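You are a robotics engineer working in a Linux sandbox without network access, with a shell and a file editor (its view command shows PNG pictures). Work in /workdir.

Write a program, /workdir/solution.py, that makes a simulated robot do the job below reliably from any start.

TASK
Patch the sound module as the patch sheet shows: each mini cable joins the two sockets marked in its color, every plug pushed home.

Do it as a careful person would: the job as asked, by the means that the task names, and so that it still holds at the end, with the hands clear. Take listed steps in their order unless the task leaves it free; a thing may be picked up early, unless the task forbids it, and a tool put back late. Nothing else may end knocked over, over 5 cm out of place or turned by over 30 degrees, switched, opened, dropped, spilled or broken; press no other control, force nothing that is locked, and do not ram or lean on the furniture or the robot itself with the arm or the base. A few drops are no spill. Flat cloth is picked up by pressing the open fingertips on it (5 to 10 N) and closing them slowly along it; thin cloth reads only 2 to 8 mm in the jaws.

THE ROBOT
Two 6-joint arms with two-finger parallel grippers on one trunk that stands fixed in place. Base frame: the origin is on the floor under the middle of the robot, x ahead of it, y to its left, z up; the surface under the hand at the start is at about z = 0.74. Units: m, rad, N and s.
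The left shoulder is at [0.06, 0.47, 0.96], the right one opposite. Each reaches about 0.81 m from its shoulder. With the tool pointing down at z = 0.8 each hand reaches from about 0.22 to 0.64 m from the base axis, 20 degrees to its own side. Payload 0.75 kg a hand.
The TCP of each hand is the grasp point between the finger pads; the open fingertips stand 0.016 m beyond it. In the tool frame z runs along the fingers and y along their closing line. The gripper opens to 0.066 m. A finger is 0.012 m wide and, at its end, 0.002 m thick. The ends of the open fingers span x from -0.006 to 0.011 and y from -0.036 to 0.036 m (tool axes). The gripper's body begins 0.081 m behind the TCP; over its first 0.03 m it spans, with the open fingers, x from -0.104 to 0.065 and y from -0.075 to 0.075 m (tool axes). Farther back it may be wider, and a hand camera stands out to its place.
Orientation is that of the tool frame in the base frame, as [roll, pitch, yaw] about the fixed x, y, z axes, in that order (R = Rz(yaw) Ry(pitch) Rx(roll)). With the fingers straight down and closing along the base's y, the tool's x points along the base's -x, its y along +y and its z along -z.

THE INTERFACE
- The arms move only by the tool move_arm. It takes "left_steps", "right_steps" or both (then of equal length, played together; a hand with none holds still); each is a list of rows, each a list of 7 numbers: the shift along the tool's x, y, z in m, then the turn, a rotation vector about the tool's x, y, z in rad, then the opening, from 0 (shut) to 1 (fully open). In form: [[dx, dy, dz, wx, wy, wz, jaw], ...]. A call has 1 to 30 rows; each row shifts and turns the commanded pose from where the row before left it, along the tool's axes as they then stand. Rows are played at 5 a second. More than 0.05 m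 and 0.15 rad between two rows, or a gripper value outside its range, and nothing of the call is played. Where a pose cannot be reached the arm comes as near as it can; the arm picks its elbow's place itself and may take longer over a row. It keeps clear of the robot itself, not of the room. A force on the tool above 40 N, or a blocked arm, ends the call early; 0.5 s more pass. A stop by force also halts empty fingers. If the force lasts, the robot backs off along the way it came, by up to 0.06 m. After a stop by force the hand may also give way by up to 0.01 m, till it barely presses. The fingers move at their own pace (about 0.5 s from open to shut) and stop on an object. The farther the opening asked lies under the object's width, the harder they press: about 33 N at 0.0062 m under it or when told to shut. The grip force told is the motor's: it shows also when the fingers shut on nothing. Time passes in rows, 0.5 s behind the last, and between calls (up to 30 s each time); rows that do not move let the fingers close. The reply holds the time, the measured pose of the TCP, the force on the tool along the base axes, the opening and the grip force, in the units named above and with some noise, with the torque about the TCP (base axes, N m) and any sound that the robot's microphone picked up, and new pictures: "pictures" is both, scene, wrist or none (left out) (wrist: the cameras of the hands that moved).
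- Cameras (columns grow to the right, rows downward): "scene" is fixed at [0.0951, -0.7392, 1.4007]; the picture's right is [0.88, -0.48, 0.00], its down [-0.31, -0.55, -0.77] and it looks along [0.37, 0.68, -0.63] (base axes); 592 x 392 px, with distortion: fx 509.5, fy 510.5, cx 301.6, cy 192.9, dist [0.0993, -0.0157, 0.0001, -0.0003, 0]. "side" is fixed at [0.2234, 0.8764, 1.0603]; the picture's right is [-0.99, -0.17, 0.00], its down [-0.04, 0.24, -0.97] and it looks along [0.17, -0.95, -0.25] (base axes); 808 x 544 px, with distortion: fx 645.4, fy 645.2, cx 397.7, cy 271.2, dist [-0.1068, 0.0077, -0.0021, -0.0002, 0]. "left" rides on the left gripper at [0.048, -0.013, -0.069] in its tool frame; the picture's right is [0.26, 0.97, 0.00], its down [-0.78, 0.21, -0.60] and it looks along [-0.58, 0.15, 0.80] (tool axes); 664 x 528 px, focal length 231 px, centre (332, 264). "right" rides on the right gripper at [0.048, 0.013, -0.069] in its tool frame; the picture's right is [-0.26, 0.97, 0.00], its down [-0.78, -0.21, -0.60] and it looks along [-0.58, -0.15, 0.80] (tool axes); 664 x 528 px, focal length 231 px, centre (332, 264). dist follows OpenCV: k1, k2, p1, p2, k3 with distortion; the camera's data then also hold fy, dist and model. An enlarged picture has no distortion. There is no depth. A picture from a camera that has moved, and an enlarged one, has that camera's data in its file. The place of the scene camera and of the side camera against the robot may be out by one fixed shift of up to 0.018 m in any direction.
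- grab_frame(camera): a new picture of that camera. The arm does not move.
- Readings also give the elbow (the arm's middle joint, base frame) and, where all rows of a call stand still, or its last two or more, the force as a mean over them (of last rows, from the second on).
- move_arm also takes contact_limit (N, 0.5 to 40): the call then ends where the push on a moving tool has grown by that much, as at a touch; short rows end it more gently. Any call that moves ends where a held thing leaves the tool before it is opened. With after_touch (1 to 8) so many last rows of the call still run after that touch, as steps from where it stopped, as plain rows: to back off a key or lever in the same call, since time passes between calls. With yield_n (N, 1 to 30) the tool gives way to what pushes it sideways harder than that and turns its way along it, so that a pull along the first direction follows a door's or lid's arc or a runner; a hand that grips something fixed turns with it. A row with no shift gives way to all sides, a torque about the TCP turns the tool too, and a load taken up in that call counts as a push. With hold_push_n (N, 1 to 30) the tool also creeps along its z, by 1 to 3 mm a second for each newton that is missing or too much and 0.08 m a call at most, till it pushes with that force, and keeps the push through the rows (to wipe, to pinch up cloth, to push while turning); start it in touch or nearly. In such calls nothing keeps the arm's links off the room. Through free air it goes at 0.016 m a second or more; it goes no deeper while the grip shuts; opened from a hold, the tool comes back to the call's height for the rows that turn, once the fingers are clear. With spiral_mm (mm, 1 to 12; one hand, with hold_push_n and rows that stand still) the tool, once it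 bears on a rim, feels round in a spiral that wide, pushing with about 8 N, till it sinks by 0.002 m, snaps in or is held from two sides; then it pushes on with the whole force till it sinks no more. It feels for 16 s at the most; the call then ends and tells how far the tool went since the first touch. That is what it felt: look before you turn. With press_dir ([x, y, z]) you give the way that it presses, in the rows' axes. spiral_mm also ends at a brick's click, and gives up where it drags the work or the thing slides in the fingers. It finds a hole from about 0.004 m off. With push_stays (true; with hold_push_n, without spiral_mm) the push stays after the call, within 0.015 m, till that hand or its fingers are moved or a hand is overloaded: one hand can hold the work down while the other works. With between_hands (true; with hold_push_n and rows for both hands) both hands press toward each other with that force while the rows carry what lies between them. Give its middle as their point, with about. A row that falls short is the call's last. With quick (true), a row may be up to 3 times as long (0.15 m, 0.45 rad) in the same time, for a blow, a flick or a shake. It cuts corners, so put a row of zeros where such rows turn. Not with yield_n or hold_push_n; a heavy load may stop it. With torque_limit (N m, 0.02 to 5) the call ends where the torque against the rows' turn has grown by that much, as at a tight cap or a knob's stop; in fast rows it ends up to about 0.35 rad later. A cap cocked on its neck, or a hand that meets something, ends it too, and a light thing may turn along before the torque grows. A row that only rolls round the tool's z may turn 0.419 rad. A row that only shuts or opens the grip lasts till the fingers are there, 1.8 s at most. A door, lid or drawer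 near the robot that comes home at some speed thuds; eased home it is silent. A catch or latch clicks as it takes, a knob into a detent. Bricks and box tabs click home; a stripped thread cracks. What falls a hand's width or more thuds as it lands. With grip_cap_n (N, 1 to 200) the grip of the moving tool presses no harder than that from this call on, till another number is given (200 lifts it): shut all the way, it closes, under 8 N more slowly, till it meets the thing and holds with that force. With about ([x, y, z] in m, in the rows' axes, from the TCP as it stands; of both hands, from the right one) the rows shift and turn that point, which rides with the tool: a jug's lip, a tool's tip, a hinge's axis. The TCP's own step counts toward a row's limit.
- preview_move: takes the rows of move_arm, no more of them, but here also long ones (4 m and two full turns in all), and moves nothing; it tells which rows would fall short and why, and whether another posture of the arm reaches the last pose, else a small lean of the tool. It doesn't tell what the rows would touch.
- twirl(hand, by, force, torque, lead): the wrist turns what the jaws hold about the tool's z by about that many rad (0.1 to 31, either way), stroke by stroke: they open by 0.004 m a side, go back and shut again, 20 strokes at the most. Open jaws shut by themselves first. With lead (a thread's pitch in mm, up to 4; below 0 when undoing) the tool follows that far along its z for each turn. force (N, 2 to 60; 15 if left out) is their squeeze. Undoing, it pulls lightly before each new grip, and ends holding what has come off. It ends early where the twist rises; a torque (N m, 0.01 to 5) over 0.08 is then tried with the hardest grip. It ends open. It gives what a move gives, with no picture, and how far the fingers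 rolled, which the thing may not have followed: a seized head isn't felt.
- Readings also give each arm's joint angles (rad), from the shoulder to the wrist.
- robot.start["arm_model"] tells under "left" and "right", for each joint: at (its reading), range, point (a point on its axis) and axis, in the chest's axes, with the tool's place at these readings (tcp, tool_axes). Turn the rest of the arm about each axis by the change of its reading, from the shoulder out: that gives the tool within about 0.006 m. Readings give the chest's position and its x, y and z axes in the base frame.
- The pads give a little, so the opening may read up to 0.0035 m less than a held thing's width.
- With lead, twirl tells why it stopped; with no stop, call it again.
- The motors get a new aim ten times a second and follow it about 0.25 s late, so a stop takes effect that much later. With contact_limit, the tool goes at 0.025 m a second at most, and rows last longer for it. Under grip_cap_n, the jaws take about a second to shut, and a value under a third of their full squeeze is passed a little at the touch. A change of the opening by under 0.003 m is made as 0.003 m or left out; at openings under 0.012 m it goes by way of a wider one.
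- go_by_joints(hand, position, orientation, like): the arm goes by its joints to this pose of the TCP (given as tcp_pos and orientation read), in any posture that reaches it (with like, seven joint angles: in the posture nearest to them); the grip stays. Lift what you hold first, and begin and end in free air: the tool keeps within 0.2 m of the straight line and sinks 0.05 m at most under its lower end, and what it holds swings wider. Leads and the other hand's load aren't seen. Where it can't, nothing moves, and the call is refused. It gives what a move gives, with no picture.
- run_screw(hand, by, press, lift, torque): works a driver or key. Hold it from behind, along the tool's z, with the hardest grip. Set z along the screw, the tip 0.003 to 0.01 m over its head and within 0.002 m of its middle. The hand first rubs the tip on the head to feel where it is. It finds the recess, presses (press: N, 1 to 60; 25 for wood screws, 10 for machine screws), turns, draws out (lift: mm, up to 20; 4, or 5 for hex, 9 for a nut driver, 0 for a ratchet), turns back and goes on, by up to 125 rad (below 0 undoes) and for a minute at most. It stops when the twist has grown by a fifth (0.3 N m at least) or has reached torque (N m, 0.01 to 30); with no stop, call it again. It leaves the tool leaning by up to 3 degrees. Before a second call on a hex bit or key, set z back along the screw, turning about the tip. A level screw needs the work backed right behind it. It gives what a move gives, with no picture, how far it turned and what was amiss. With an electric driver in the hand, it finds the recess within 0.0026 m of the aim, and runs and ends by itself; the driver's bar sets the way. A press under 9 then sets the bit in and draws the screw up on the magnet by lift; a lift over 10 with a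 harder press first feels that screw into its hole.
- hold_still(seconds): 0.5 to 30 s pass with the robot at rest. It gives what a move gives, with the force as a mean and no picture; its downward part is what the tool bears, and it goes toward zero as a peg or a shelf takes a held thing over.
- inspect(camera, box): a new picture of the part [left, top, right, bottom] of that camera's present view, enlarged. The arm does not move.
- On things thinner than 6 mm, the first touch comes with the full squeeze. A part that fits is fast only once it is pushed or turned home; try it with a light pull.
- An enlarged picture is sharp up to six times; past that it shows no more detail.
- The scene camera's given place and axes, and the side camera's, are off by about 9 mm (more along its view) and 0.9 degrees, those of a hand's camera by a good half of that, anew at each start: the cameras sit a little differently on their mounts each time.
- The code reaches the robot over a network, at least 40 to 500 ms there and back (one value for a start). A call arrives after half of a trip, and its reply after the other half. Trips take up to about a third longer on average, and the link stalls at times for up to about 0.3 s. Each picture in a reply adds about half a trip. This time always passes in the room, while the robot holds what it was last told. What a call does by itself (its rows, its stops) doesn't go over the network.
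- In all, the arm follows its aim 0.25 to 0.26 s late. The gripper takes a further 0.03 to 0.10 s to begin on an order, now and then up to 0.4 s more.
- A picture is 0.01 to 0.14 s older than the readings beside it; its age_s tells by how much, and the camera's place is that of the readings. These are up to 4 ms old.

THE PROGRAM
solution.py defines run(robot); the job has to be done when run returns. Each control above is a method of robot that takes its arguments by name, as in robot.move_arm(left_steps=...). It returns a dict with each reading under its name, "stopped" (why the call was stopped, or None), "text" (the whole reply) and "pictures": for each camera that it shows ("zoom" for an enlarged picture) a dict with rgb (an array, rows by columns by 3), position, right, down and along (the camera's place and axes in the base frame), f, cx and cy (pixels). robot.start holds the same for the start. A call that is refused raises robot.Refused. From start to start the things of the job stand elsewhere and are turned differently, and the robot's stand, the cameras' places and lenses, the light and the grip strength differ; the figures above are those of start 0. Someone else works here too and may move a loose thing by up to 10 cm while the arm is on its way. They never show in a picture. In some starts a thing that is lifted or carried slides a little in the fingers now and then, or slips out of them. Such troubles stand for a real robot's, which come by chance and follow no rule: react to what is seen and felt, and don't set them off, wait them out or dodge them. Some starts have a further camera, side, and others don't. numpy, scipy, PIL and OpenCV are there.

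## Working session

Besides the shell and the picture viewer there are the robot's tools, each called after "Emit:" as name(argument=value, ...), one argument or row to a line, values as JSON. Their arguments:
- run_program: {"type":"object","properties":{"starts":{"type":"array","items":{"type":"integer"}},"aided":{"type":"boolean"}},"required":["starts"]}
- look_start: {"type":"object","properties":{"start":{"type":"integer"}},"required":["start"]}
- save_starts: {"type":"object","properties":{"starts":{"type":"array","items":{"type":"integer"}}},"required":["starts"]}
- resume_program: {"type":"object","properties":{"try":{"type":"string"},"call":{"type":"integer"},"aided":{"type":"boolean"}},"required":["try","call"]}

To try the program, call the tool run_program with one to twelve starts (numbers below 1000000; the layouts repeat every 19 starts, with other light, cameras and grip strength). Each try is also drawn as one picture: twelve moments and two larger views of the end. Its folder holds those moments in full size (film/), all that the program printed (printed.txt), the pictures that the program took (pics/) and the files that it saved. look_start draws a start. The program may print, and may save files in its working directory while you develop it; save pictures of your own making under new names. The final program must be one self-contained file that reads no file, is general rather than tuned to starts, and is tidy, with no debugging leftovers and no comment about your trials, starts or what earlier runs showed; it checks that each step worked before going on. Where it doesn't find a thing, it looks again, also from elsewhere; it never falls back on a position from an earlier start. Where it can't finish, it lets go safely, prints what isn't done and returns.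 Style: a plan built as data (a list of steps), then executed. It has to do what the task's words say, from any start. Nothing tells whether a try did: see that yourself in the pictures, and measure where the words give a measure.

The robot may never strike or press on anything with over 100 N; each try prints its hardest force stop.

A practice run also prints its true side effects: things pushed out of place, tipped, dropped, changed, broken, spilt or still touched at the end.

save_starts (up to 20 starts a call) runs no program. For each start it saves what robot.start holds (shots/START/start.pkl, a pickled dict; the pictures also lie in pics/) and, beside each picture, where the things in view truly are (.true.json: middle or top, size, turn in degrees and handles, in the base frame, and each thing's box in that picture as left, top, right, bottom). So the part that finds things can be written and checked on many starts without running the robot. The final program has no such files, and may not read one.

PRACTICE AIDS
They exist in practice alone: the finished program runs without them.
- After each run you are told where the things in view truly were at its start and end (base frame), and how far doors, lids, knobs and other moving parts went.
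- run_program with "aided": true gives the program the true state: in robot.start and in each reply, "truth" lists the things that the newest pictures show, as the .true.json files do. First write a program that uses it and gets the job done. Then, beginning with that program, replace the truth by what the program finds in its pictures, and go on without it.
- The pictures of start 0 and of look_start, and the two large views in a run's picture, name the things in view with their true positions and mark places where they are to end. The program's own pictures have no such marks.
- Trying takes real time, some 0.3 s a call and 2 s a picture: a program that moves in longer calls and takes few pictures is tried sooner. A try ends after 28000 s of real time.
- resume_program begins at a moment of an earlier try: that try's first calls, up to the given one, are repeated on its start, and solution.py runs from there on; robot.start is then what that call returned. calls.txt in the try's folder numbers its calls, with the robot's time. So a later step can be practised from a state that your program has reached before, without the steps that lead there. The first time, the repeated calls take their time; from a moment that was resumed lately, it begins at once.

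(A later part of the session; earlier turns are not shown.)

```bash
cd /workdir; wc -l src/*; cat src/j_socket*
```

```text
   100 src/a_geometry.py
   124 src/b_arm.py
    86 src/c_picture.py
   197 src/d_board.py
   209 src/e_plug.py
    81 src/f_world.py
   254 src/g_rig.py
   171 src/h_survey.py
   538 src/i_hold.py
   475 src/j_socket.py
    99 src/k_job.py
     7 src/l_run.py
  2341 total


# ---------------------------------------------------------------- plugging in

End = collections.namedtuple("End", "arm socket hold cost")
# The pin's tip hovers over the panel; depths at which it is in the mouth, surely inside, at the spring, and home.
HOVER, IN_MOUTH, INSIDE, AT_SPRING, HOME = 0.009, 0.0008, 0.004, 0.008, 0.0137
OVERLOOK = shift((-0.055, 0, 0.08))
PUSHING_SHOULDER = 1.08  # a shoulder that is lowered farther has too little travel left for a push
# How far beyond the hole to aim, try after try: a picture tells distances least well.
AIMS = np.array([-0.3, -0.3, -1.5, 0.9, -0.3, -2.7, 2.1]) / 1000
# Once the tip has landed, row by row: the further depth that is asked, and a wiggle of the hand's roll.
WIGGLE = np.transpose([np.linspace(0, 0.004, 9), 0.05 * np.sin(np.arange(9) * np.pi / 2)])
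# Points of the room that a plug's barrel will take up over its socket, and how many of them make a cable that is in the way.
BARREL_ROOM = np.array([(x, y, z) for x in range(-6, 7) for y in range(-6, 7) for z in range(2, 15) if np.hypot(x, y) < 6.2]) / 1000
IN_THE_WAY = 100


def stations(seats):
    """Where a hand passes that plugs in: at its seat, over it, and on its way back."""
    return np.array([seats, OVERLOOK @ seats, retracted(seats, 0.03), shift(0.07 * Z) @ retracted(seats, 0.03)])


def bareness(picture, panel, socket):
    """How much of the place of a socket's plug is in plain view and shows neither a plug nor a cable."""
    barrel = carry(panel, PANEL.dot(socket) + BARREL_ROOM / 2 + 0.008 * Z)
    pixels = picture.pixel(carry(inverse(picture.pose), barrel))
    return np.mean(picture.shows(pixels) & picture.clear(pixels) & ~covered(picture, barrel, COLOURS))


class Patching:
    """Puts a cable's pins into their sockets and pushes them home, while the other hand minds the other end."""

    def __init__(self, rig, handling):
        self.rig, self.handling, self.survey, self.world, self.arms = rig, handling, handling.survey, rig.world, rig.arms
        self.order = ()
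        self.looked_over = None  # the sockets that were full when the patch was last looked over
        self.panel_seen = {}  # for each arm, the panel's pose as its camera last saw it
        self.pushes = collections.Counter()  # for each arm and socket, how often that arm has set about pushing the plug home
        self.doubtful = set()  # the sockets whose plugs were not seen at the last look
        self.put_off = set()  # the sockets whose plugs are left standing till either hand is free to push them

    # ---- which hand, which socket

    def seats(self, arm, socket, held, standing=None):
        """Tool poses that have a held plug home in a socket, and their costs; other plugs are standing in some sockets."""
        headings = np.arange(-110, 111, 5) * DEG
        poses = upright(held, self.world.socket(socket), PIN, headings)
        joints, margins = arm.solve(stations(poses))
        standing = set(self.world.entered if standing is None else standing) - {socket}
        gaps = self.world.gaps(arm, joints, 0.02, self.world.boxes(standing)).min(0)
        # A push is commanded well below the seat, and the robot refuses commands near its own body.
        gaps = np.c_[gaps, self.world.gaps(arm, arm.solve(shift(-0.06 * Z) @ poses)[0], 0.02, BODY)]
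        sights = np.linspace((poses @ arm.mount)[:, :2, 3], self.world.socket(socket)[:2], 20)
        hidden = sum((1 - length(sights - self.world.socket(other)[:2]).min(0) / 0.018).clip(0) for other in standing)
        return poses, (2 * crowding(gaps, 0.025).sum(1) + 3 * cramp((margins.min(0) + 0.05) / 1.75) + 4 * hidden
                       + 25 * (joints[0, :, 1] - PUSHING_SHOULDER).clip(0) + 0.5 * (headings - joints[0, :, 0]) ** 2 + 0.3 * headings ** 2)

    def end(self, arm, socket, standing=None):
        """A cable's end for one hand and one socket, with the best hold and that hold's cost."""
        return min((End(arm, socket, hold, self.seats(arm, socket, hold.plug(), standing)[1].min()) for hold in INSERTS),
                   key=lambda end: end.cost + 6 * end.hold.angle)

    def share_out(self, sockets, standing=None):
        """A cable's two ends: the left socket goes to the left hand."""
        return [self.end(arm, socket, standing) for arm, socket in zip(self.arms, sorted(sockets, key=lambda socket: socket[::-1]))]

    def open_ends(self, colour):
        """The ends of a cable that are not yet home. A last one stays with the hand that holds it, or goes to the handier one."""
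        ends = [end for end in self.share_out(self.world.wiring[colour]) if end.socket not in self.world.seated]
        if len(ends) != 1:
            return ends
        holders = [arm for arm in self.rig.holders() if arm.grip.colour == colour]
        return [min((self.end(arm, ends[0].socket) for arm in holders or self.arms),
                    key=lambda end: end.cost + 3 * self.pushes[end.arm, end.socket])]

    def choose_order(self):
        """Sort the cables from left to right and from the back, unless another order leaves the hands much more room."""
        wiring = self.world.wiring
        plain = sorted(wiring, key=lambda colour: max((column, -row) for row, column in wiring[colour]))

        @functools.cache
        def cost(colour, earlier):
            ends = self.share_out(wiring[colour], [socket for other in earlier for socket in wiring[other]])
            return sum(end.cost ** 2 for end in ends) + 4 * (colour != plain[len(earlier)])

        self.order = min(itertools.permutations(plain),
                         key=lambda order: sum(cost(colour, frozenset(order[:k])) for k, colour in enumerate(order)))
        print('   order', self.order)  # DEV

    def ready(self, end):
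        """Whether a hand holds its plug so that it can put it into its socket; less will do once the other plug is home."""
        arm, grip = end.arm, end.arm.grip
        if not grip:
            return False
        leeway = LEEWAY if self.world.seated.intersection(self.world.wiring[grip.colour]) else 1
        cost = self.seats(arm, end.socket, grip.plug @ shift((PIN - AT_SPRING) * Z))[1].min()
        return grip.misfit(arm.side) < leeway and cost < leeway * (end.cost + 8)

    def take_ends(self, colour):
        """Pass the held cable between the hands till both are ready."""
        for _ in range(4):
            if all(map(self.ready, self.open_ends(colour))):
                self.handling.spread()
                for arm in self.arms:
                    self.handling.see_grip(arm)
            unready = [end for end in self.open_ends(colour) if not self.ready(end)]
            if not unready:
                return
            end = min(unready, key=lambda end: (bool(end.arm.grip), end.arm.pose[2, 3]))
            self.handling.take_hanging(end.arm, end.hold)
        raise Trouble("the plugs sit badly in the hands")

    def pick_last(self, colour):
        """Pick up the loose plug of a cable whose other plug is home."""
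        (end,) = self.open_ends(colour)
        self.handling.pick(colour, lambda arm: min(self.end(arm, end.socket).cost, 8))
        if not self.ready(*self.open_ends(colour)):
            raise Trouble(f"the last {colour} plug sits badly in the hand")

    # ---- over the socket

    def seat_costs(self, end, standing=None):
        """Poses in which an end is nearly home as its hand holds it, or is to hold it, and their costs."""
        arm, (poses, costs) = end.arm, self.seats(end.arm, end.socket, end.hold.plug(), standing)
        if not arm.grip:
            return poses, costs
        held = arm.grip.plug @ shift(max(0, PIN + 0.002 - clearance(arm.grip.plug, arm.side)) * Z)
        poses, held_costs = self.seats(arm, end.socket, held, standing)
        return poses, held_costs + (0 if arm.grip.firm(arm.side) else costs.clip(0, 20) / 2)

    def leaning(self, arm, socket, offsets, costs, further):
        """Joints that hold a plug at an offset from a socket, leaning away from the robot, so that the slack falls there."""
        which, headings, leans = combinations(np.arange(len(offsets)), np.arange(-90, 91, 15) * DEG, np.array([35, 25, 15, 0]) * DEG)
        turns = rotation(arm.side * level(offsets[which]) * leans[:, None])
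        poses = frame(turns, self.world.socket(socket) + offsets[which]) @ upright(arm.grip.plug, np.zeros(3), PLUG_MIDDLE, headings)
        costs = costs[which] - 3 * leans + (headings + arm.side * 40 * DEG) ** 2
        return self.rig.cheapest(arm, poses, costs, "its place over the module", further=further)

    def waiting(self, arm, end, postures):
        """Joints that keep the cable's other end beside a hand that passes through these postures to plug its end in."""
        bearings, rises = combinations(np.arange(60, 121, 15) * DEG, np.array([0.1, 0.125, 0.15]))
        offsets = about(Z, arm.side * bearings)[..., 0] * np.sqrt((CABLE_REACH - 0.015) ** 2 - rises[:, None] ** 2) + np.outer(rises + 0.02, Z)
        return self.leaning(arm, end.socket, offsets, abs(bearings - 85 * DEG) + 10 * rises,
                            lambda joints: 8 * crowding(gap_between((arm, end.arm), (joints, postures[:, None])).min(0), 0.06))

    def pass_over(self, arm, anchor, socket, posture):
        """Take a plug whose cable is plugged in at an anchor to its socket, as high as that cable lets it: it would hook the others."""
        start, goal = (arm.pose[:3, 3] - self.world.socket(anchor)) * (1, 1, 0), self.world.socket(socket) - self.world.socket(anchor)
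        tops = [way + (np.sqrt(CABLE_REACH ** 2 - length(way) ** 2) + 0.015) * Z for way in (start / 2, 0.8 * goal)]
        for offset, near in zip([*tops, goal + 0.095 * Z], (arm.joints, posture, posture)):
            self.rig.route({arm: self.leaning(arm, anchor, offset[None], np.zeros(1), lambda joints: abs(joints - near).max(1))})

    def hover(self, end, sibling):
        """Bring a hand over its socket and find the panel; sibling is the socket for the cable's other end."""
        arm, other = end.arm, self.rig.other(end.arm)
        poses, costs = self.seat_costs(end)
        if costs.min() == np.inf:
            raise Trouble(f"the {arm.name} hand cannot reach its socket")
        postures = arm.solve(stations(poses[(costs + self.rig.whim * self.rig.chance.normal(size=len(costs))).argmin()]))[0]
        print('   hover', costs.min().round(2), postures[0].round(2))  # DEV
        arm.jaw = 0 if arm.grip else NARROW / FULL_OPENING
        goals = {arm: postures[1], other: self.waiting(other, end, postures) if other.grip else other.home}
        if arm.grip and sibling in self.world.entered:
            self.rig.route({other: goals.pop(other)})
            self.pass_over(arm, sibling, end.socket, postures[1])
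        self.rig.route(goals)
        self.see_panel(arm, end.socket)

    def see_panel(self, arm, socket):
        """Find the panel afresh in a wide picture, if need be from farther back; notices when the module has been moved."""
        for spread in (0.05, 0.15):
            picture = self.rig.look(arm, self.world.socket(socket) + 0.02 * Z, 0.3 + spread)
            seen = self.survey.find_panel(picture, spread)
            if seen is not None:
                self.panel_seen[arm] = picture.pose @ seen
                print('   panel', ((self.panel_seen[arm] - self.world.panel)[:3, 3] * 1e3).round(1), PANEL.last[1], round(PANEL.last[2], 2))  # DEV
                if length(carry(self.panel_seen[arm], PANEL.dot(socket)) - self.world.socket(socket)) < 0.04:
                    return
                self.world.place_panel([levelled(picture.pose, seen)])
                raise Trouble("the module has moved")
            print('   panel not seen')  # DEV
            self.rig.withdraw(arm, 0.05)
        raise Trouble("the panel was not seen")

    def at_socket(self, arm, socket):
        """The tool's pose relative to a socket, as the panel was last seen."""
        return inverse(self.panel_seen[arm] @ shift(PANEL.dot(socket))) @ arm.pose

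    def see_socket(self, arm, socket, held):
        """A close picture of a socket and of a plug that is held so; the panel is found in it afresh."""
        dot, expected = PANEL.dot(socket), carry(self.panel_seen[arm], PANEL.dot(socket))
        for size, spread in ((0.14, 0.015), (0.3, 0.02)):
            picture = self.rig.look(arm, (expected + carry(arm.pose, on_axis(held, 0.005))) / 2, size)
            seen = PANEL.find(picture, inverse(picture.pose) @ self.panel_seen[arm], spread)
            if seen is not None and length(carry(picture.pose @ seen, dot) - expected) < PANEL.pitch.min() / 2:
                self.panel_seen[arm] = picture.pose @ seen
                return picture
            print('   lost', seen is not None and (carry(picture.pose @ seen, dot) - expected).round(3), PANEL.last[1:])  # DEV
        raise Trouble("the panel was lost from sight")

    def pin(self, arm, socket):
        """The held plug's frame relative to its socket, as both were last seen."""
        return self.at_socket(arm, socket) @ arm.grip.plug

    def see_pin(self, arm, socket):
        """Measure the socket and the grip anew while the pin's tip is in the open; gives the picture."""
        picture = self.see_socket(arm, socket, arm.grip.plug)
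        if not fit_grip(arm, picture):
            fit_grip(arm, self.handling.look_at_grip(arm))
        p = self.pin(arm, socket); print('   pin', (p[:3, 3] * 1e3).round(1), np.degrees(p[:2, 2]).round(1), PANEL.last[1], round(PANEL.last[2], 2), arm.force, len(arm.grip.ranges))  # DEV
        return picture

    def see_standing(self, arm, socket, colour, held, expected):
        """How deep the plug that should stand in a socket is in it, by the line of sight to its rim.

        It is 0 if the socket shows no plug, and as expected if cables hide the plug's outline.
        """
        picture = self.see_socket(arm, socket, held)
        camera = self.at_socket(arm, socket) @ arm.mount
        ranges = np.array([0.002 * X, 0.002 * Y, 0.008 * Z, 0.15 * X, 0.15 * Y]) @ camera[:3, :3]
        plug, merit = fit_plug(picture, picture.likeness(colour), inverse(camera) @ plug_frame(np.zeros(3), -Z, AT_SPRING), ranges, False)
        plug, eye = camera @ plug, camera[:3, 3]
        sight = near_rim(plug, eye) - eye
        depth = PIN - eye[2] - sight[2] * (length(eye[:2]) - BARREL_RADIUS) / length(sight[:2])
        print('   standing', round(merit, 2), (plug[:3, 3] * 1e3).round(1), np.degrees(plug[:2, 2]).round(1), 'rim', round(depth * 1e3, 1), 'held', ((self.at_socket(arm, socket) @ held)[:3, 3] * 1e3).round(1), arm.force)  # DEV
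        if merit > 0.65 and length(on_axis(plug, PIN)[:2]) < 0.006 and length(plug[:2, 2]) < 20 * DEG:
            return depth
        print('   unsure', bareness(picture, self.panel_seen[arm], socket).round(2), expected)  # DEV
        return expected if bareness(picture, self.panel_seen[arm], socket) < 0.6 else 0

    def bring(self, arm, socket, held, height):
        """Move the hand so that a plug which is held so stands square, with its tip at a height over the socket."""
        plug, way = arm.pose @ held, height * Z - (self.at_socket(arm, socket) @ held)[:3, 3]
        turn = frame(aligning(plug[:3, 2], -self.panel_seen[arm][:3, 2]), plug[:3, 3] + self.world.panel[:3, :3] @ way)
        self.rig.straight(arm, turn @ shift(-plug[:3, 3]) @ arm.pose, pace=0.4)
        self.panel_seen[arm] = shift((self.world.panel - self.panel_seen[arm])[:3, :3] @ way) @ self.panel_seen[arm]

    def line_up(self, arm, socket):
        """By sight, bring the pin's tip a little over the socket with the plug square to the panel.

        Gives those points of the barrel's room at which the first two pictures show one and the same cable.
        """
        colours, crossings = sorted(set(self.world.entered.values())), []
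        for height in (0.03, HOVER, HOVER, HOVER):
            self.bring(arm, socket, arm.grip.plug, height)
            picture, room = self.see_pin(arm, socket), carry(self.panel_seen[arm], PANEL.dot(socket) + BARREL_ROOM)
            crossings.append(np.reshape([covered(picture, room, [colour]) for colour in colours], (-1, len(room))) > 0)
            if arm.grip.misfit(arm.side) > LEEWAY:
                self.handling.see_grip(arm)
            if arm.grip.misfit(arm.side) > LEEWAY:
                raise Trouble(f"the {arm.grip.colour} plug has shifted in the {arm.name} hand")
            pin = self.pin(arm, socket)
            if len(crossings) > 1 and length(pin[:3, 3] - HOVER * Z) < 0.005 and length(pin[:2, 2]) < 2.5 * DEG:
                break
        print('   crossing', (crossings[0] & crossings[1]).any(0).sum())  # DEV
        return BARREL_ROOM[(crossings[0] & crossings[1]).any(0)]

    def clear_mouth(self, arm, socket):
        """Line up over the socket. A loop of cable that would get pinched under the plug is swept aside with the pin."""
        for height in (0.004, 0.0025):
            crossing = self.line_up(arm, socket)
            if len(crossing) < IN_THE_WAY / (6 if any(self.pushes[hand, socket] for hand in self.arms) else 1):
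                return
            # The points fill a plane of sight; the cable is pushed square to that, on the side where it meets the panel.
            normal = np.linalg.eigh(np.cov(crossing.T))[1][:, 0]
            way = level(normal) * np.copysign(1, normal @ (crossing.mean(0) - 0.002 * Z))
            print('   sweep', (crossing.mean(0) * 1e3).round(1), way.round(2), level((self.at_socket(arm, socket) @ arm.mount)[:3, 3]).round(2))  # DEV
            tips = np.outer((-0.008, -0.008, 0.008, 0.025, 0.025, 0.025), way) + np.outer((HOVER, height, height, height, height, 0.02), Z)
            poses = shift((tips - self.pin(arm, socket)[:3, 3]) @ self.world.panel[:3, :3].T) @ arm.pose
            self.rig.press(arm, np.repeat(poses, 2, 0), np.zeros(2 * len(poses)))
            self.see_pin(arm, socket)
        self.line_up(arm, socket)

    # ---- into the socket

    def steering(self, arm):
        """Joint turns that move the pin's tip.

        First for a metre along each of the panel's axes, by the shoulder and the wrist; then for a metre down by
        the shoulder alone, and how far that takes the tip aside. The other joints rest, and so add no play.
        """
        tip, rear = ((arm.slopes(point) @ self.world.panel[:3, :3]).T for point in on_axis(arm.grip.plug, np.array([0, 0.003])))
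        down = SHOULDER / -tip[2, 1]
        return np.linalg.pinv(np.vstack([tip * (SHOULDER + WRIST), (rear - tip) * WRIST]))[:, :3], down, tip @ down + Z

    def peck(self, arm, socket, aim, further):
        """Aim the tip with the wrist, land it with the shoulder alone, further down than seems needed, and wiggle it in."""
        for left in range(6, -1, -1):
            way = aim - self.pin(arm, socket)[:3, 3]
            steer, down, drift = self.steering(arm)
            turns = steer @ way
            height, miss = min(-way[2], turns[1] / down[1]), length((way + drift * way[2])[:2])
            print('      aim', ((way + drift * way[2])[:2] * 1e3).round(1), round(height * 1e3, 1), (turns * 1e3).round(1), arm.looseness[1].round(2))  # DEV
            if not left or (miss < 0.0008 and height > 0.0035):
                break
            if height > 0.0035:
                self.rig.nudge(arm, np.outer((0.5, 1), turns * WRIST))
            else:  # up, and a little down again to take up the shoulder's play
                self.rig.nudge(arm, np.outer(height - HOVER - np.array([0.002, 0.002, 0]), down))
            self.see_pin(arm, socket)
        landing = down * (further - way[2])
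        self.rig.nudge(arm, np.vstack([0.6 * landing, landing + WIGGLE @ (steer @ -Z, np.eye(6)[5])]), free=False)

    def drive(self, arm, socket, depth, force):
        """Push the pin toward a depth in its socket, with the fingers centred over that; tells whether the arm ran out of travel."""
        pin = self.pin(arm, socket)
        way = np.r_[-0.7 * on_axis(pin, 0.03)[:2].clip(-0.004, 0.004), min(0, -depth - pin[2, 3])]
        poses = shift(np.outer((0.4, 0.8, 1, 1, 1, 1, 1), self.world.panel[:3, :3] @ way)) @ arm.pose
        r = self.rig.press(arm, poses, force * np.array([0.25, 0.6, 1, 1, 1, 0.5, 0])); print('   drive', force, self.rig.snapped, (way * 1e3).round(1), arm.force); return r["short"]  # DEV
        return self.rig.press(arm, poses, force * np.array([0.25, 0.6, 1, 1, 1, 0.5, 0]))["short"]

    def enter(self, end):
        """Get the pin into its socket, as far as it goes freely. Once it is hidden, the grip that was seen before counts."""
        arm, socket, grip = end.arm, end.socket, end.arm.grip
        error, further, grip.landed, self.rig.snapped = np.zeros(3), 0.0015, False, False
        drifts = [0]  # how far the tip has landed to the side of its aims
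        self.clear_mouth(arm, socket)
        for beyond in AIMS:
            sight = self.at_socket(arm, socket)[:3, :3] @ (grip.plug - arm.mount)[:3, 3]
            side, drift = np.cross(Z, level(sight)), np.mean(drifts)
            print('    try', beyond * 1e3, (error * 1e3).round(1), round(further * 1e3, 1), round(drift * 1e3, 1))  # DEV
            self.peck(arm, socket, beyond * level(sight) + error - drift * side, further)
            grip.landed = True
            depth, pin = self.see_standing(arm, socket, grip.colour, grip.plug, INSIDE), self.pin(arm, socket)
            drifts.append(np.clip(pin[:3, 3] @ side + drift, -0.002, 0.002))
            if pin[2, 3] > -IN_MOUTH:
                # The tip rests on the panel, so its seen height shows how far its distance is misjudged; or it fell short.
                error = 0.7 * min(pin[2, 3], IN_MOUTH) * sight / sight[2]
                further = np.clip(further + pin[2, 3] - IN_MOUTH, 0.0015, 0.0075)
            elif length(pin[:2, 3]) < 0.0035 and (pin[2, 3] > -1.1 * INSIDE or length(on_axis(pin, 0.03)[:2]) > 0.0015):
                self.drive(arm, socket, AT_SPRING, 5)
                depth, pin = self.see_standing(arm, socket, grip.colour, grip.plug, INSIDE), self.pin(arm, socket)
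            if self.rig.snapped or (pin[2, 3] < -INSIDE and length(pin[:2, 3]) < 0.0045 and depth > INSIDE / 2):
                self.world.entered[socket], grip.socket = grip.colour, socket
                self.world.panel[:2, 3] += (carry(arm.pose, grip.plug[:3, 3]) - self.world.socket(socket))[:2] / 2
                return
            if length(pin[:2, 2]) > 5 * DEG or length(pin[:2, 3]) > 0.009 or pin[2, 3] < -INSIDE / 2:
                self.rig.straight(arm, shift(0.012 * Z) @ arm.pose, pace=0.3)
                self.line_up(arm, socket)
        grip.failures += 1
        grip.forget_sightings()
        raise Trouble(f"the {grip.colour} plug did not find its socket")

    def take_standing(self, end):
        """Grip a plug that stands in its socket; tells how deep it is. One that is missed twice running has fallen out."""
        arm, socket, held = end.arm, end.socket, end.hold.plug()
        colour, short = self.world.entered[socket], shift(0.022 * Z) @ held
        self.bring(arm, socket, short, -AT_SPRING)
        depth = self.see_standing(arm, socket, colour, short, AT_SPRING)
        if depth <= 0:
            if socket in self.doubtful:
                self.world.forget(socket)
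            self.doubtful ^= {socket}
            raise Trouble(f"the {colour} plug is not seen in its socket")
        self.doubtful.discard(socket)
        for _ in range(4):
            self.bring(arm, socket, held, -depth)
            self.see_socket(arm, socket, held)
            plug = inverse(self.at_socket(arm, socket)) @ plug_frame(np.zeros(3), -Z, depth)
            print('   regrip', ((on_axis(plug, 0.03) - on_axis(held, 0.03)) * 1e3).round(1))  # DEV
            if length(on_axis(plug, 0.03) - on_axis(held, 0.03)) < 0.0025:
                break
        self.handling.shut(arm, colour, end.hold)
        arm.grip.plug, arm.grip.socket = plug, socket
        return depth

    def held_depth(self, arm, least=INSIDE / 2):
        """How deep the held plug is in its socket. With less than the least it is lifted out, if it comes freely."""
        grip, socket, low = arm.grip, arm.grip.socket, arm.pose[2, 3]
        depth = self.see_standing(arm, socket, grip.colour, grip.plug, min(-self.pin(arm, socket)[2, 3], HOME - 0.002))
        if depth >= least:
            return depth
        self.rig.straight(arm, shift(0.018 * Z) @ arm.pose, pace=0.3)
        print('   lifted', round((arm.pose[2, 3] - low) * 1e3, 1))  # DEV
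        if arm.pose[2, 3] < low + 0.007:
            self.rig.set_jaw(arm, 0)
            return AT_SPRING
        grip.socket = None
        self.world.forget(socket)
        raise Trouble(f"the {grip.colour} plug is not in its socket")

    def leave_standing(self, arm):
        """Let go of an entered plug, once it is deep enough to stand by itself."""
        depth = -self.pin(arm, arm.grip.socket)[2, 3]
        for force, least in ((5, 0), (9, 0.85 * INSIDE)):
            if depth < 1.5 * INSIDE:
                self.drive(arm, arm.grip.socket, AT_SPRING, force)
                depth = self.held_depth(arm, least)
        self.handling.let_go(arm)

    def pull_out(self, arm):
        """Tug the held plug straight up till it is out, and relax after each tug."""
        for force in (24, 24, 27, 27):
            poses = shift(np.outer(np.linspace(0.002, 0.008, 6), Z)) @ arm.pose
            self.rig.press(arm, poses, -force * np.array([0.3, 0.6, 0.8, 1, 1, 1]))
            self.rig.set_jaw(arm, 0)
            print('   pulled', arm.force)  # DEV
            self.held_depth(arm, 1.5 * INSIDE)
        self.handling.let_go(arm)

    def snaps_in(self, end):
        """Push the entered plug harder and harder, gripping it anew between the pushes; tells whether it is home.

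        It is so once it is heard to snap in, or is seen fully down both in the grip and standing free.
        """
        arm, depth = end.arm, 0
        for force in (30, 34, 37, None):
            if not arm.grip and min(depth, self.take_standing(end)) > HOME:
                return True
            if self.rig.snapped or not force:
                return self.rig.snapped
            cramped = self.drive(arm, end.socket, PIN, force)
            if self.rig.snapped:
                return True
            depth = self.held_depth(arm)
            if depth > 1.5 * INSIDE:
                self.handling.let_go(arm)
                if cramped and force > 30 and self.pushes[arm, end.socket] % 2:
                    self.put_off.add(end.socket)
                    raise Trouble(f"the {arm.name} arm lacks the travel for a hard push")

    def press_down(self, arm, socket):
        """A plug snaps in a little before it is fully down: push on till both its rim and the hand show that it is."""
        for force in (34, 37):
            depth = self.see_standing(arm, socket, arm.grip.colour, arm.grip.plug, PIN)
            if -self.pin(arm, socket)[2, 3] > PIN + (0.0003 if depth > HOME else 0.0035):
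                return
            self.drive(arm, socket, PIN + 0.001, force)
        self.see_standing(arm, socket, arm.grip.colour, arm.grip.plug, PIN)  # DEV

    def push_home(self, end):
        """Push the entered plug home and let go of it. One that keeps jamming has a cable under it, and is pulled out."""
        arm, socket = end.arm, end.socket
        colour = self.world.entered[socket]
        self.pushes[arm, socket] += 1
        self.put_off.discard(socket)
        if arm.grip and not arm.grip.firm(arm.side):
            self.leave_standing(arm)
        if not self.snaps_in(end):
            self.pull_out(arm)
            raise Trouble(f"the {colour} plug is jammed")
        self.world.seated.add(socket)
        self.rig.snapped = False
        self.press_down(arm, socket)
        self.handling.let_go(arm)
        self.rig.withdraw(arm, 0.03)
        self.rig.straight(arm, shift(0.07 * Z) @ arm.pose)

    def plug_in(self, colour):
        """Plug in one more end of a cable: one that is under way, or else the more awkward one."""
        sockets, ends = self.world.wiring[colour], self.open_ends(colour)

        def urgency(end):
            rivals = [other for other in ends if other is not end and (other.socket in self.world.entered or self.ready(other))]
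            rank = -1 if rivals and end.socket in self.put_off else end.socket in self.world.entered
            misfit = end.arm.grip.misfit(end.arm.side) if end.arm.grip else 0
            return rank, self.seat_costs(end, [*self.world.entered, *sockets])[1].min() + 4 * misfit

        end = max(ends, key=urgency)
        if not (end.arm.grip and end.arm.grip.socket):
            self.hover(end, sockets[1 - sockets.index(end.socket)])
        if end.socket not in self.world.entered:
            self.enter(end)
        self.push_home(end)

    def look_over(self):
        """Look at the patch with both hands: a socket that both see bare has lost its plug again."""
        bare = set(self.world.seated)
        for picture, seen in self.survey.overviews(0.05):
            print('   over', seen is not None and [float(bareness(picture, picture.pose @ seen, s).round(2)) for s in sorted(self.world.seated)], PANEL.last[1:])  # DEV
            bare = {socket for socket in bare if seen is not None and bareness(picture, picture.pose @ seen, socket) > 0.9}
        for socket in bare:
            self.world.forget(socket)
        self.looked_over = set(self.world.seated)
```

```bash
cd /workdir; cat src/b_arm* src/g_rig*
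```

```text
# ---------------------------------------------------------------------- arms

UPPER_ARM, FOREARM, HAND = np.hypot(0.3, 0.06), 0.3, 0.2
ELBOW_OFFSET = np.arctan2(0.06, 0.3)
# Working ranges: the elbow and the wrist stay bent, away from their singularities.
JOINT_LOW = np.array([-2.6, -1.5, ELBOW_OFFSET + 0.3, -2.95, 0.25, -2.95])
JOINT_HIGH = np.array([2.6, 1.17, 2.9, 2.95, 2.1, 2.95])
# How far friction lets each joint rest behind its command, and how that grows with each metre of reach.
JOINT_PLAY = np.array([0.0025, 0.0085, 0.0075, 0.003, 0.004, 0.003])
LOAD_PLAY = np.array([0, 0.023, 0, 0, 0, 0])
JOINT_STIFFNESS = np.array([160, 215, 440, 52, 110, 50])
SHOULDER, WRIST = np.array([0, 1, 0, 0, 0, 0]), np.array([0, 0, 0, 1, 1, 1])
FULL_OPENING = 0.066
FINGER_END, FINGER_MIDDLE = 0.016, 0.0045
BODY_SPHERES = 10


def hand_spheres(side, opening):
    """Spheres (x, y, z, radius) that cover a hand, in its tool frame: first its body, then its fingers."""
    spheres = [(0, 0, -0.14, 0.04), (0, 0, -0.19, 0.036),
               (0.054, -0.014 * side, -0.078, 0.016), (0.036, -0.013 * side, -0.092, 0.012),
               (-0.087, 0, -0.116, 0.026), (-0.05, 0, -0.118, 0.022)]
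    spheres += [(0, y, -0.103, 0.027) for y in (-0.052, -0.018, 0.018, 0.052)]
    for z, radius in ((0.012, 0.004), (0.002, 0.007), (-0.012, 0.011), (-0.032, 0.017), (-0.058, 0.023)):
        aside = opening / 2 + 0.7 * radius - 0.002
        spheres += [(FINGER_MIDDLE, sign * aside, z, radius) for sign in (-1, 1)]
    return np.array(spheres)


class Arm:
    """One arm's kinematics and its latest readings."""

    def __init__(self, name, start):
        self.name, self.side = name, SIDE[name]
        self.shoulder = np.array(start["chest position"]) + (0.06, 0.47 * self.side, 0)
        self.lead, self.looseness = np.zeros(6), np.ones(6)
        self.jaw = 1.0
        self.grip = None
        self.read(start)
        self.lens = Picture(start["pictures"][name])
        self.mount, self.tint = inverse(self.pose) @ self.lens.pose, 0.0
        self.home = self.solve(frame(attitude(-0.5 * self.side, 25 * DEG), (0.3, 0.24 * self.side, 1.1)))[0]

    def read(self, reply):
        turn = Rotation.from_euler("xyz", reply[self.name + "_orientation"])
        self.pose = frame(turn.as_matrix(), reply[self.name + "_tcp_pos"])
        self.joints = self.solve(self.pose)[0]
        self.opening = reply[self.name + "_opening"]
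        self.force = np.array(reply[self.name + "_wrist_force"])  # DEV

    def links(self, joints):
        """The tool's pose and the elbow's place for joint angles."""
        q = np.moveaxis(joints, -1, 0)
        waist = about(Z, q[0])
        upper, fore = waist @ about(Y, q[1] + ELBOW_OFFSET), waist @ about(Y, q[1] + q[2])
        tool = fore @ about(Z, q[3]) @ about(Y, q[4]) @ about(Z, q[5])
        elbow = self.shoulder + UPPER_ARM * upper[..., 2]
        return frame(tool, elbow + FOREARM * fore[..., 2] + HAND * tool[..., 2]), elbow

    def solve(self, pose):
        """Joint angles for a tool pose, and their least margin (negative: out of reach)."""
        wrist = pose[..., :3, 3] - HAND * pose[..., :3, 2] - self.shoulder
        cosine = (length(wrist) ** 2 - UPPER_ARM ** 2 - FOREARM ** 2) / (2 * UPPER_ARM * FOREARM)
        bend = np.arccos(np.clip(cosine, -1, 1))
        waist = np.arctan2(wrist[..., 1], wrist[..., 0])
        lean = (np.arctan2(length(wrist[..., :2]), wrist[..., 2])
                - np.arctan2(FOREARM * np.sin(bend), UPPER_ARM + FOREARM * np.cos(bend)))
        w = about(Y, -lean - bend) @ about(Z, -waist) @ pose[..., :3, :3]
        joints = np.stack([waist, lean - ELBOW_OFFSET, bend + ELBOW_OFFSET,
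                           np.arctan2(w[..., 1, 2], w[..., 0, 2]),
                           np.arccos(np.clip(w[..., 2, 2], -1, 1)),
                           np.arctan2(w[..., 2, 1], -w[..., 2, 0])], -1)
        return joints, np.minimum(joints - JOINT_LOW, JOINT_HIGH - joints).min(-1)

    def spheres(self, joints, opening=None):
        """Centres and radii of spheres that cover the hand and the arm."""
        pose, elbow = self.links(joints)
        hand = hand_spheres(self.side, self.opening if opening is None else opening)
        centres = hand[:, :3] @ np.swapaxes(pose[..., :3, :3], -1, -2) + pose[..., None, :3, 3]
        wrist = pose[..., :3, 3] - HAND * pose[..., :3, 2]
        arm = [wrist + (elbow - wrist) * part for part in (0.2, 0.4, 0.6, 0.8, 1)]
        return np.concatenate([centres, np.stack(arm, -2)], -2), np.r_[hand[:, 3], [0.04] * len(arm)]

    def play(self, joints):
        reach = UPPER_ARM * np.sin(joints[1] + ELBOW_OFFSET) + FOREARM * np.sin(joints[1] + joints[2])
        return (JOINT_PLAY + LOAD_PLAY * reach) * self.looseness

    def aims(self, track):
        """Joint commands for a track, from the present one on: each joint is led by its play."""
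        aims, lead = [self.joints + self.lead], self.lead
        for before, joints in zip([self.joints, *track], track):
            lead = np.clip(lead + 10 * (joints - before), -self.play(joints), self.play(joints))
            aims.append(joints + lead)
        return np.array(aims)

    def follow(self, before, aims):
        """Tell from where a free move has ended how far each joint's command now leads it."""
        errors, play, joints = np.linspace(-0.05, 0.05, 101)[:, None], self.play(self.joints), before
        moved, leads = self.joints - before, (aims[0] - before, aims[-1] - self.joints)
        if 0.004 < abs(moved[1]) < 0.3 and leads[0][1] * np.sign(moved[1]) < -0.8 * play[1] and leads[1][1] * moved[1] > 0:
            # The shoulder has turned back, which shows how much play it has.
            ratio = abs(leads[1] - leads[0])[1] / (2 * play[1])
            self.looseness[1] = np.clip(self.looseness[1] * np.clip(ratio, 0.7, 1.3) ** 0.3, 0.7, 1.2)
        for aim in aims:
            joints = np.clip(joints, aim + errors - play, aim + errors + play)
        best = ((abs(joints - self.joints) - 0.002).clip(0) + 0.3 * abs(errors)).argmin(0)
        self.lead = aims[-1] + errors[best, 0] - self.joints

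    def slopes(self, point):
        """How a point of the tool, given in its frame, moves with each joint: one row a joint."""
        places = self.links(self.joints + 1e-6 * np.eye(7, 6))[0][:, :3] @ (*point, 1)
        return (places[:6] - places[6]) / 1e-6

    def give(self, force):
        """How far the joints give way when the tool exerts a force."""
        return self.slopes((0, 0, 0)) @ force / JOINT_STIFFNESS

    def steps(self, track):
        """Shifts and turns, in the tool's axes, from each pose of a joint track to the next."""
        poses = self.links(track)[0]
        steps = inverse(poses[:-1]) @ poses[1:]
        return np.c_[steps[:, :3, 3], rotation_vector(steps)]



# ------------------------------------------------------------ moving, looking

ROW_SHIFT, ROW_TURN, CALL_ROWS = 0.047, 0.142, 28
CABLE_REACH = 0.21
# How far a way may be bowed up, bowed inward, and drawn toward the straight line.
DETOURS = sorted(itertools.product((0, 0.03, 0.07, 0.12, -0.04), (0, 0.04, 0.08, 0.13), (0, 0.06)), key=length)


def row_sizes(aims):
    """For each step of the arms' joint commands, its size as a share of what one row may have."""
    steps = np.array([arm.steps(aim) for arm, aim in aims.items()])
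    return np.maximum(length(steps[..., :3]) / ROW_SHIFT, length(steps[..., 3:]) / ROW_TURN).max(0)


def resampled(track, way, marks):
    return np.transpose([np.interp(marks, way, joint) for joint in track.T])


class Rig:
    """Both arms: straight moves, routes around obstacles, pushes, grips and pictures."""

    def __init__(self, robot, world):
        self.robot, self.world = robot, world
        self.arms = [Arm(name, robot.start) for name in HANDS]
        self.dropped = {}  # for each colour, where its cable was let go or lost
        self.time, self.snapped = 0.0, False  # the robot's time, and whether a plug has been heard to snap in
        self.chance, self.whim = np.random.default_rng(0), 0.0  # after trouble, choices vary a little

    def other(self, arm):
        return self.arms[arm is self.arms[0]]

    def holders(self):
        return [arm for arm in self.arms if arm.grip]

    def read(self, reply):
        self.time, self.snapped = reply["time"], self.snapped or "snap" in reply["text"]
        for arm in self.arms:
            arm.read(reply)
        return reply

    def check_grips(self):
        lost = [arm for arm in self.arms if arm.grip and arm.opening < 0.004]
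        for arm in lost:
            colour, arm.grip = arm.grip.colour, None
            self.dropped[colour] = arm.pose[:3, 3]
        if lost:
            raise Trouble(f"the {colour} cable slipped out of the {lost[0].name} hand")

    def command(self, aims, free=False, **options):
        """One call of move_arm through joint commands for some arms; returns its reply. Free moves touch nothing."""
        before = {arm: arm.joints for arm in aims}
        way = np.r_[0, np.cumsum(np.floor(row_sizes(aims) / 1.04) + 1)]  # a step that is too long is split
        aims = {arm: resampled(aim, way, np.arange(way[-1] + 1)) for arm, aim in aims.items()}
        rows = {arm.name + "_steps": [[*row, arm.jaw] for row in arm.steps(aim).tolist()] for arm, aim in aims.items()}
        reply = self.read(self.robot.move_arm(**rows, **options))
        short = re.search(r"out of reach.*?row (\d+)", reply["text"])
        for arm, aim in aims.items():
            aim = aim[:int(short[1])] if short else aim
            arm.lead = np.zeros(6) if reply["stopped"] else aim[-1] - arm.joints
            if free and not reply["stopped"]:
                arm.follow(before[arm], aim)
        return {**reply, "short": bool(short)}

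    def play(self, tracks, pace=0.85, eased=False, **options):
        """Play joint tracks of equal length, one for each moving arm.

        pace is the share of full speed. An eased move starts and ends softly, so that cables swing little.
        With a contact limit, tells whether a touch ended the move.
        """
        aims = {arm: arm.aims(track) for arm, track in tracks.items()}
        way = np.r_[0, np.cumsum(row_sizes(aims) + 1e-9)]
        rows = way[-1] / pace * (np.pi / 2 if eased else 1)
        calls = int(rows / CALL_ROWS) + 1
        shares = np.linspace(0, 1, int(rows / calls) + 2)
        for done in range(calls):
            marks = way[-1] * (done + (np.sin(shares * np.pi / 2) ** 2 if eased else shares)) / calls
            reply = self.command({arm: resampled(aim, way, marks) for arm, aim in aims.items()}, free=True, **options)
            astray = max(abs(arm.lead).max() for arm in aims)
            for arm in aims:
                arm.lead = arm.lead.clip(-arm.play(arm.joints), arm.play(arm.joints))
            self.check_grips()
            if reply["stopped"] and "contact_limit" in options:
                return True
            if reply["stopped"] or reply["short"] or astray > 0.1:
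                raise HeldUp(f"a move ended early ({reply['stopped'] or 'it fell short'})")
        return False

    def track(self, arm, poses):
        """Joints through poses that begin near the present one."""
        joints, margin = arm.solve(poses)
        if margin.min() < min(-0.12, arm.solve(arm.pose)[1] - 0.03) or abs(np.diff([arm.joints, *joints], axis=0)).max() > 0.6:
            raise Trouble(f"the {arm.name} hand cannot go straight there")
        return joints

    def straight(self, arm, pose, pace=0.6, **options):
        """Move the tool along a straight line."""
        return self.play({arm: self.track(arm, blend(arm.pose, pose, np.linspace(0, 1, 13)[1:]))}, pace, **options)

    def withdraw(self, arm, distance):
        """Draw the hand back along its fingers; where it lacks room, more upward or toward its shoulder."""
        rises, inward = combinations(np.array([0, 0.5, 1, 2, 6]), np.array([0, 1, 3]))
        ways = np.outer(rises, Z) + np.outer(inward, unit(arm.shoulder - arm.pose[:3, 3])) - arm.pose[:3, 2]
        poses = shift(distance * unit(ways)) @ arm.pose
        joints, margin = arm.solve(poses)
        other = self.other(arm)
        gaps = np.c_[self.world.gaps(arm, joints), gap_between((arm, other), (joints, other.joints))]
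        costs = 0.2 * np.sqrt(rises) + 0.8 * np.sqrt(inward) + crowding(gaps, 0.025).sum(1) + (1 - margin / 0.05).clip(0) ** 2
        self.straight(arm, poses[costs.argmin()], pace=0.4)

    def lift_out(self, arm):
        """Raise a hand out of the patched cables by soft steps; toward their plugs, so that a hooked loop goes slack."""
        other = self.other(arm)
        for _ in range(9):
            place = arm.pose[:3, 3]
            if not self.world.among_cables(place):
                return
            step = 0.02 * Z + 0.008 * level(np.mean([self.world.socket(socket) for socket in self.world.seated], 0) - place)
            poses = shift(np.outer((0.5, 1, 1), step)) @ arm.pose
            joints, margin = arm.solve(poses[-1])
            span = self.tether([(place + step if hand is arm else hand.pose[:3, 3])[None] for hand in self.arms])
            if margin < 0 or span > CABLE_REACH + 0.04 or gap_between((arm, other), (joints, other.joints)) < 0.02:
                return
            self.press(arm, poses, np.zeros(3))
            print('   lift_out', arm.name, arm.pose[:3, 3].round(3), arm.force)  # DEV

    def nudge(self, arm, turns, free=True):
        """Turn the shoulder and the wrist from where they stand by each row of turns; the other joints relax."""
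        aims = arm.aims(arm.joints + turns)
        aims[1:] = np.where(SHOULDER + WRIST, aims[1:], arm.joints)
        if self.command({arm: aims}, free)["stopped"]:
            raise Trouble(f"the {arm.name} hand has met something")
        self.check_grips()

    def press(self, arm, poses, forces):
        """Go through poses, one a row, with the joints wound up to push straight down with these forces."""
        aims = arm.aims(self.track(arm, poses)) + np.outer([0, *forces], arm.give(-Z))
        reply = self.command({arm: aims})
        if reply["short"]:
            self.set_jaw(arm, arm.jaw * FULL_OPENING)
        self.check_grips()
        return reply

    def tether(self, places):
        """The length spanned by a cable that is held at both ends, for the hands at these places."""
        ends = [place for arm, place in zip(self.arms, places) if arm.grip]
        held = [arm.grip.colour for arm in self.arms if arm.grip]
        ends += [self.world.socket(socket) + 0.02 * Z for socket, colour in self.world.entered.items() if [colour] == held]
        return length(ends[0] - ends[1]) if len(ends) == 2 else np.zeros(len(places[0]))

    def way(self, arm, goal, detour, floor):
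        """The way to joint angles with a detour: its joints, its places, and its lack of room."""
        parts = np.linspace(0, 1, 25)
        joints = arm.joints + np.outer(parts, goal - arm.joints)
        poses = arm.links(joints)[0]
        if any(detour):
            up, inward, straighter = detour
            places = poses[:, :3, 3]
            bow = np.sin(np.pi * parts)[:, None] ** 0.7 * (up * Z + inward * level(arm.shoulder - places))
            swing = places - np.linspace(places[0], places[-1], len(parts))
            poses = shift(bow - swing * min(1, straighter / (length(swing).max() + 1e-9))) @ poses
            joints, margin = arm.solve(poses)
            if margin.min() < min(0, margin[0]) - 0.02 or abs(np.diff(joints, axis=0)).max() > 0.45:
                return joints, poses[:, :3, 3], np.inf
        lack = shortfall(self.world.gaps(arm, joints), 0.035) + shortfall(poses[:, 2, 3] - floor, 0)
        if self.world.hanging and not arm.grip:
            lack += 0.3 * shortfall(self.world.gaps(arm, joints, boxes=[self.world.hanging]), 0.035)
        return joints, poses[:, :3, 3], lack

    def ways(self, goals, floor):
        """The joint tracks to goals with the least detours that leave room, and their lack of room."""
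        way = functools.cache(lambda arm, detour: self.way(arm, goals.get(arm, arm.joints), detour, floor))
        choices = itertools.product(*(DETOURS if arm in goals else DETOURS[:1] for arm in self.arms))
        least, best = np.inf, None
        for detours in sorted(choices, key=lambda detours: length(detours).sum()):
            tracks, places, lacks = zip(*map(way, self.arms, detours))
            # A cable between the hands must not be drawn taut, nor get so slack that a loop of it catches on them.
            span = self.tether(places)
            lack = sum(lacks) + shortfall(CABLE_REACH - span, 0) + 0.2 * all(arm.grip for arm in self.arms) * shortfall(span, 0.19)
            if lack < least:
                lack += shortfall(gap_between(self.arms, tracks), 0.04)
            if lack < least:
                least, best = lack, tracks
            if least < 0.003:
                break
        return {arm: track[1:] for arm, track in zip(self.arms, best) if arm in goals}, least

    def route(self, goals, floor=0.0):
        """Move arms to joint goals, clear of things and above a floor; together, or else one after the other."""
        tracks, lack = self.ways(goals, floor)
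        if lack > 0.015 and len(goals) == 2:
            for first in self.arms:
                postures = [goals[arm] if arm is first else arm.joints for arm in self.arms]
                places = [arm.links(joints)[0][None, :3, 3] for arm, joints in zip(self.arms, postures)]
                early, early_lack = self.ways({first: goals[first]}, floor)
                if early_lack < 0.01 and gap_between(self.arms, postures) > 0.04 and self.tether(places) < CABLE_REACH + 0.02:
                    self.play(early, eased=bool(first.grip))
                    tracks, lack = self.ways(goals, floor)
                    break
        if lack > 0.035:
            raise Trouble("there is no clear way for the hands")
        with self.retracing(tracks):
            self.play(tracks, eased=any(arm.grip for arm in goals))

    @contextlib.contextmanager
    def retracing(self, tracks):
        """If the arms are held up on these tracks, take them a little way back; all the way if a cable joins them."""
        try:
            yield
        except HeldUp:
            reached = np.argmin(sum(length(track - arm.joints) for arm, track in tracks.items()))
            first = 0 if len(self.holders()) == 2 else max(0, reached - 5)
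            self.play({arm: track[first:reached + 1][::-1] for arm, track in tracks.items()}, pace=0.5)
            raise

    def cheapest(self, arm, poses, costs, what, room=0.03, further=lambda joints: 0):
        """The joints of the reachable pose that costs least, obstacles and further costs included."""
        joints, margin = arm.solve(poses)
        costs = costs + cramp(margin) + self.whim * self.chance.normal(size=len(margin))
        best = np.argsort(costs)[:150]
        costs = costs[best] + 2 * crowding(self.world.gaps(arm, joints[best]), room).sum(-1) + further(joints[best])
        if costs.min() == np.inf:
            raise Trouble(f"the {arm.name} hand cannot reach {what}")
        return joints[best[costs.argmin()]]

    def wait(self, seconds):
        self.read(self.robot.hold_still(seconds=seconds))
        self.check_grips()

    def set_jaw(self, arm, opening, **options):
        """Open or shut the fingers where the hand stands, with the joints relaxed."""
        arm.jaw = min(1.0, opening / FULL_OPENING)
        self.command({arm: np.array([arm.joints + arm.lead, arm.joints])}, **options)

    def look(self, arm, target=None, size=0.0):
        """A picture from the hand, enlarged to about size metres around a target; fingers marked as hidden."""
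        if target is None:
            picture = Picture(self.robot.grab_frame(camera=arm.name)["pictures"][arm.name])
        else:
            point, lens = carry(inverse(arm.pose @ arm.mount), target), arm.lens
            half = lens.size / 2 * min(1, size * lens.focus / max(point[2], 0.05) / lens.size[1])
            middle = np.clip(lens.pixel(point), half, lens.size - half)
            box = np.r_[middle - half, middle + half].round().astype(int).tolist()
            picture = Picture(self.robot.inspect(camera=arm.name, box=box)["pictures"]["zoom"])
            for sign in [-arm.side] if arm.grip else [-1, 1]:
                picture.hide(carry(inverse(arm.mount), finger_corners(arm.opening, sign)))
        picture.pose, picture.tint = arm.pose @ arm.mount, arm.tint
        return picture


def cramp(margin):
    """A cost for postures near the joints' limits; infinite beyond them."""
    return np.where(margin > 0, (1 - margin / 0.25).clip(0) ** 2, np.inf)
```

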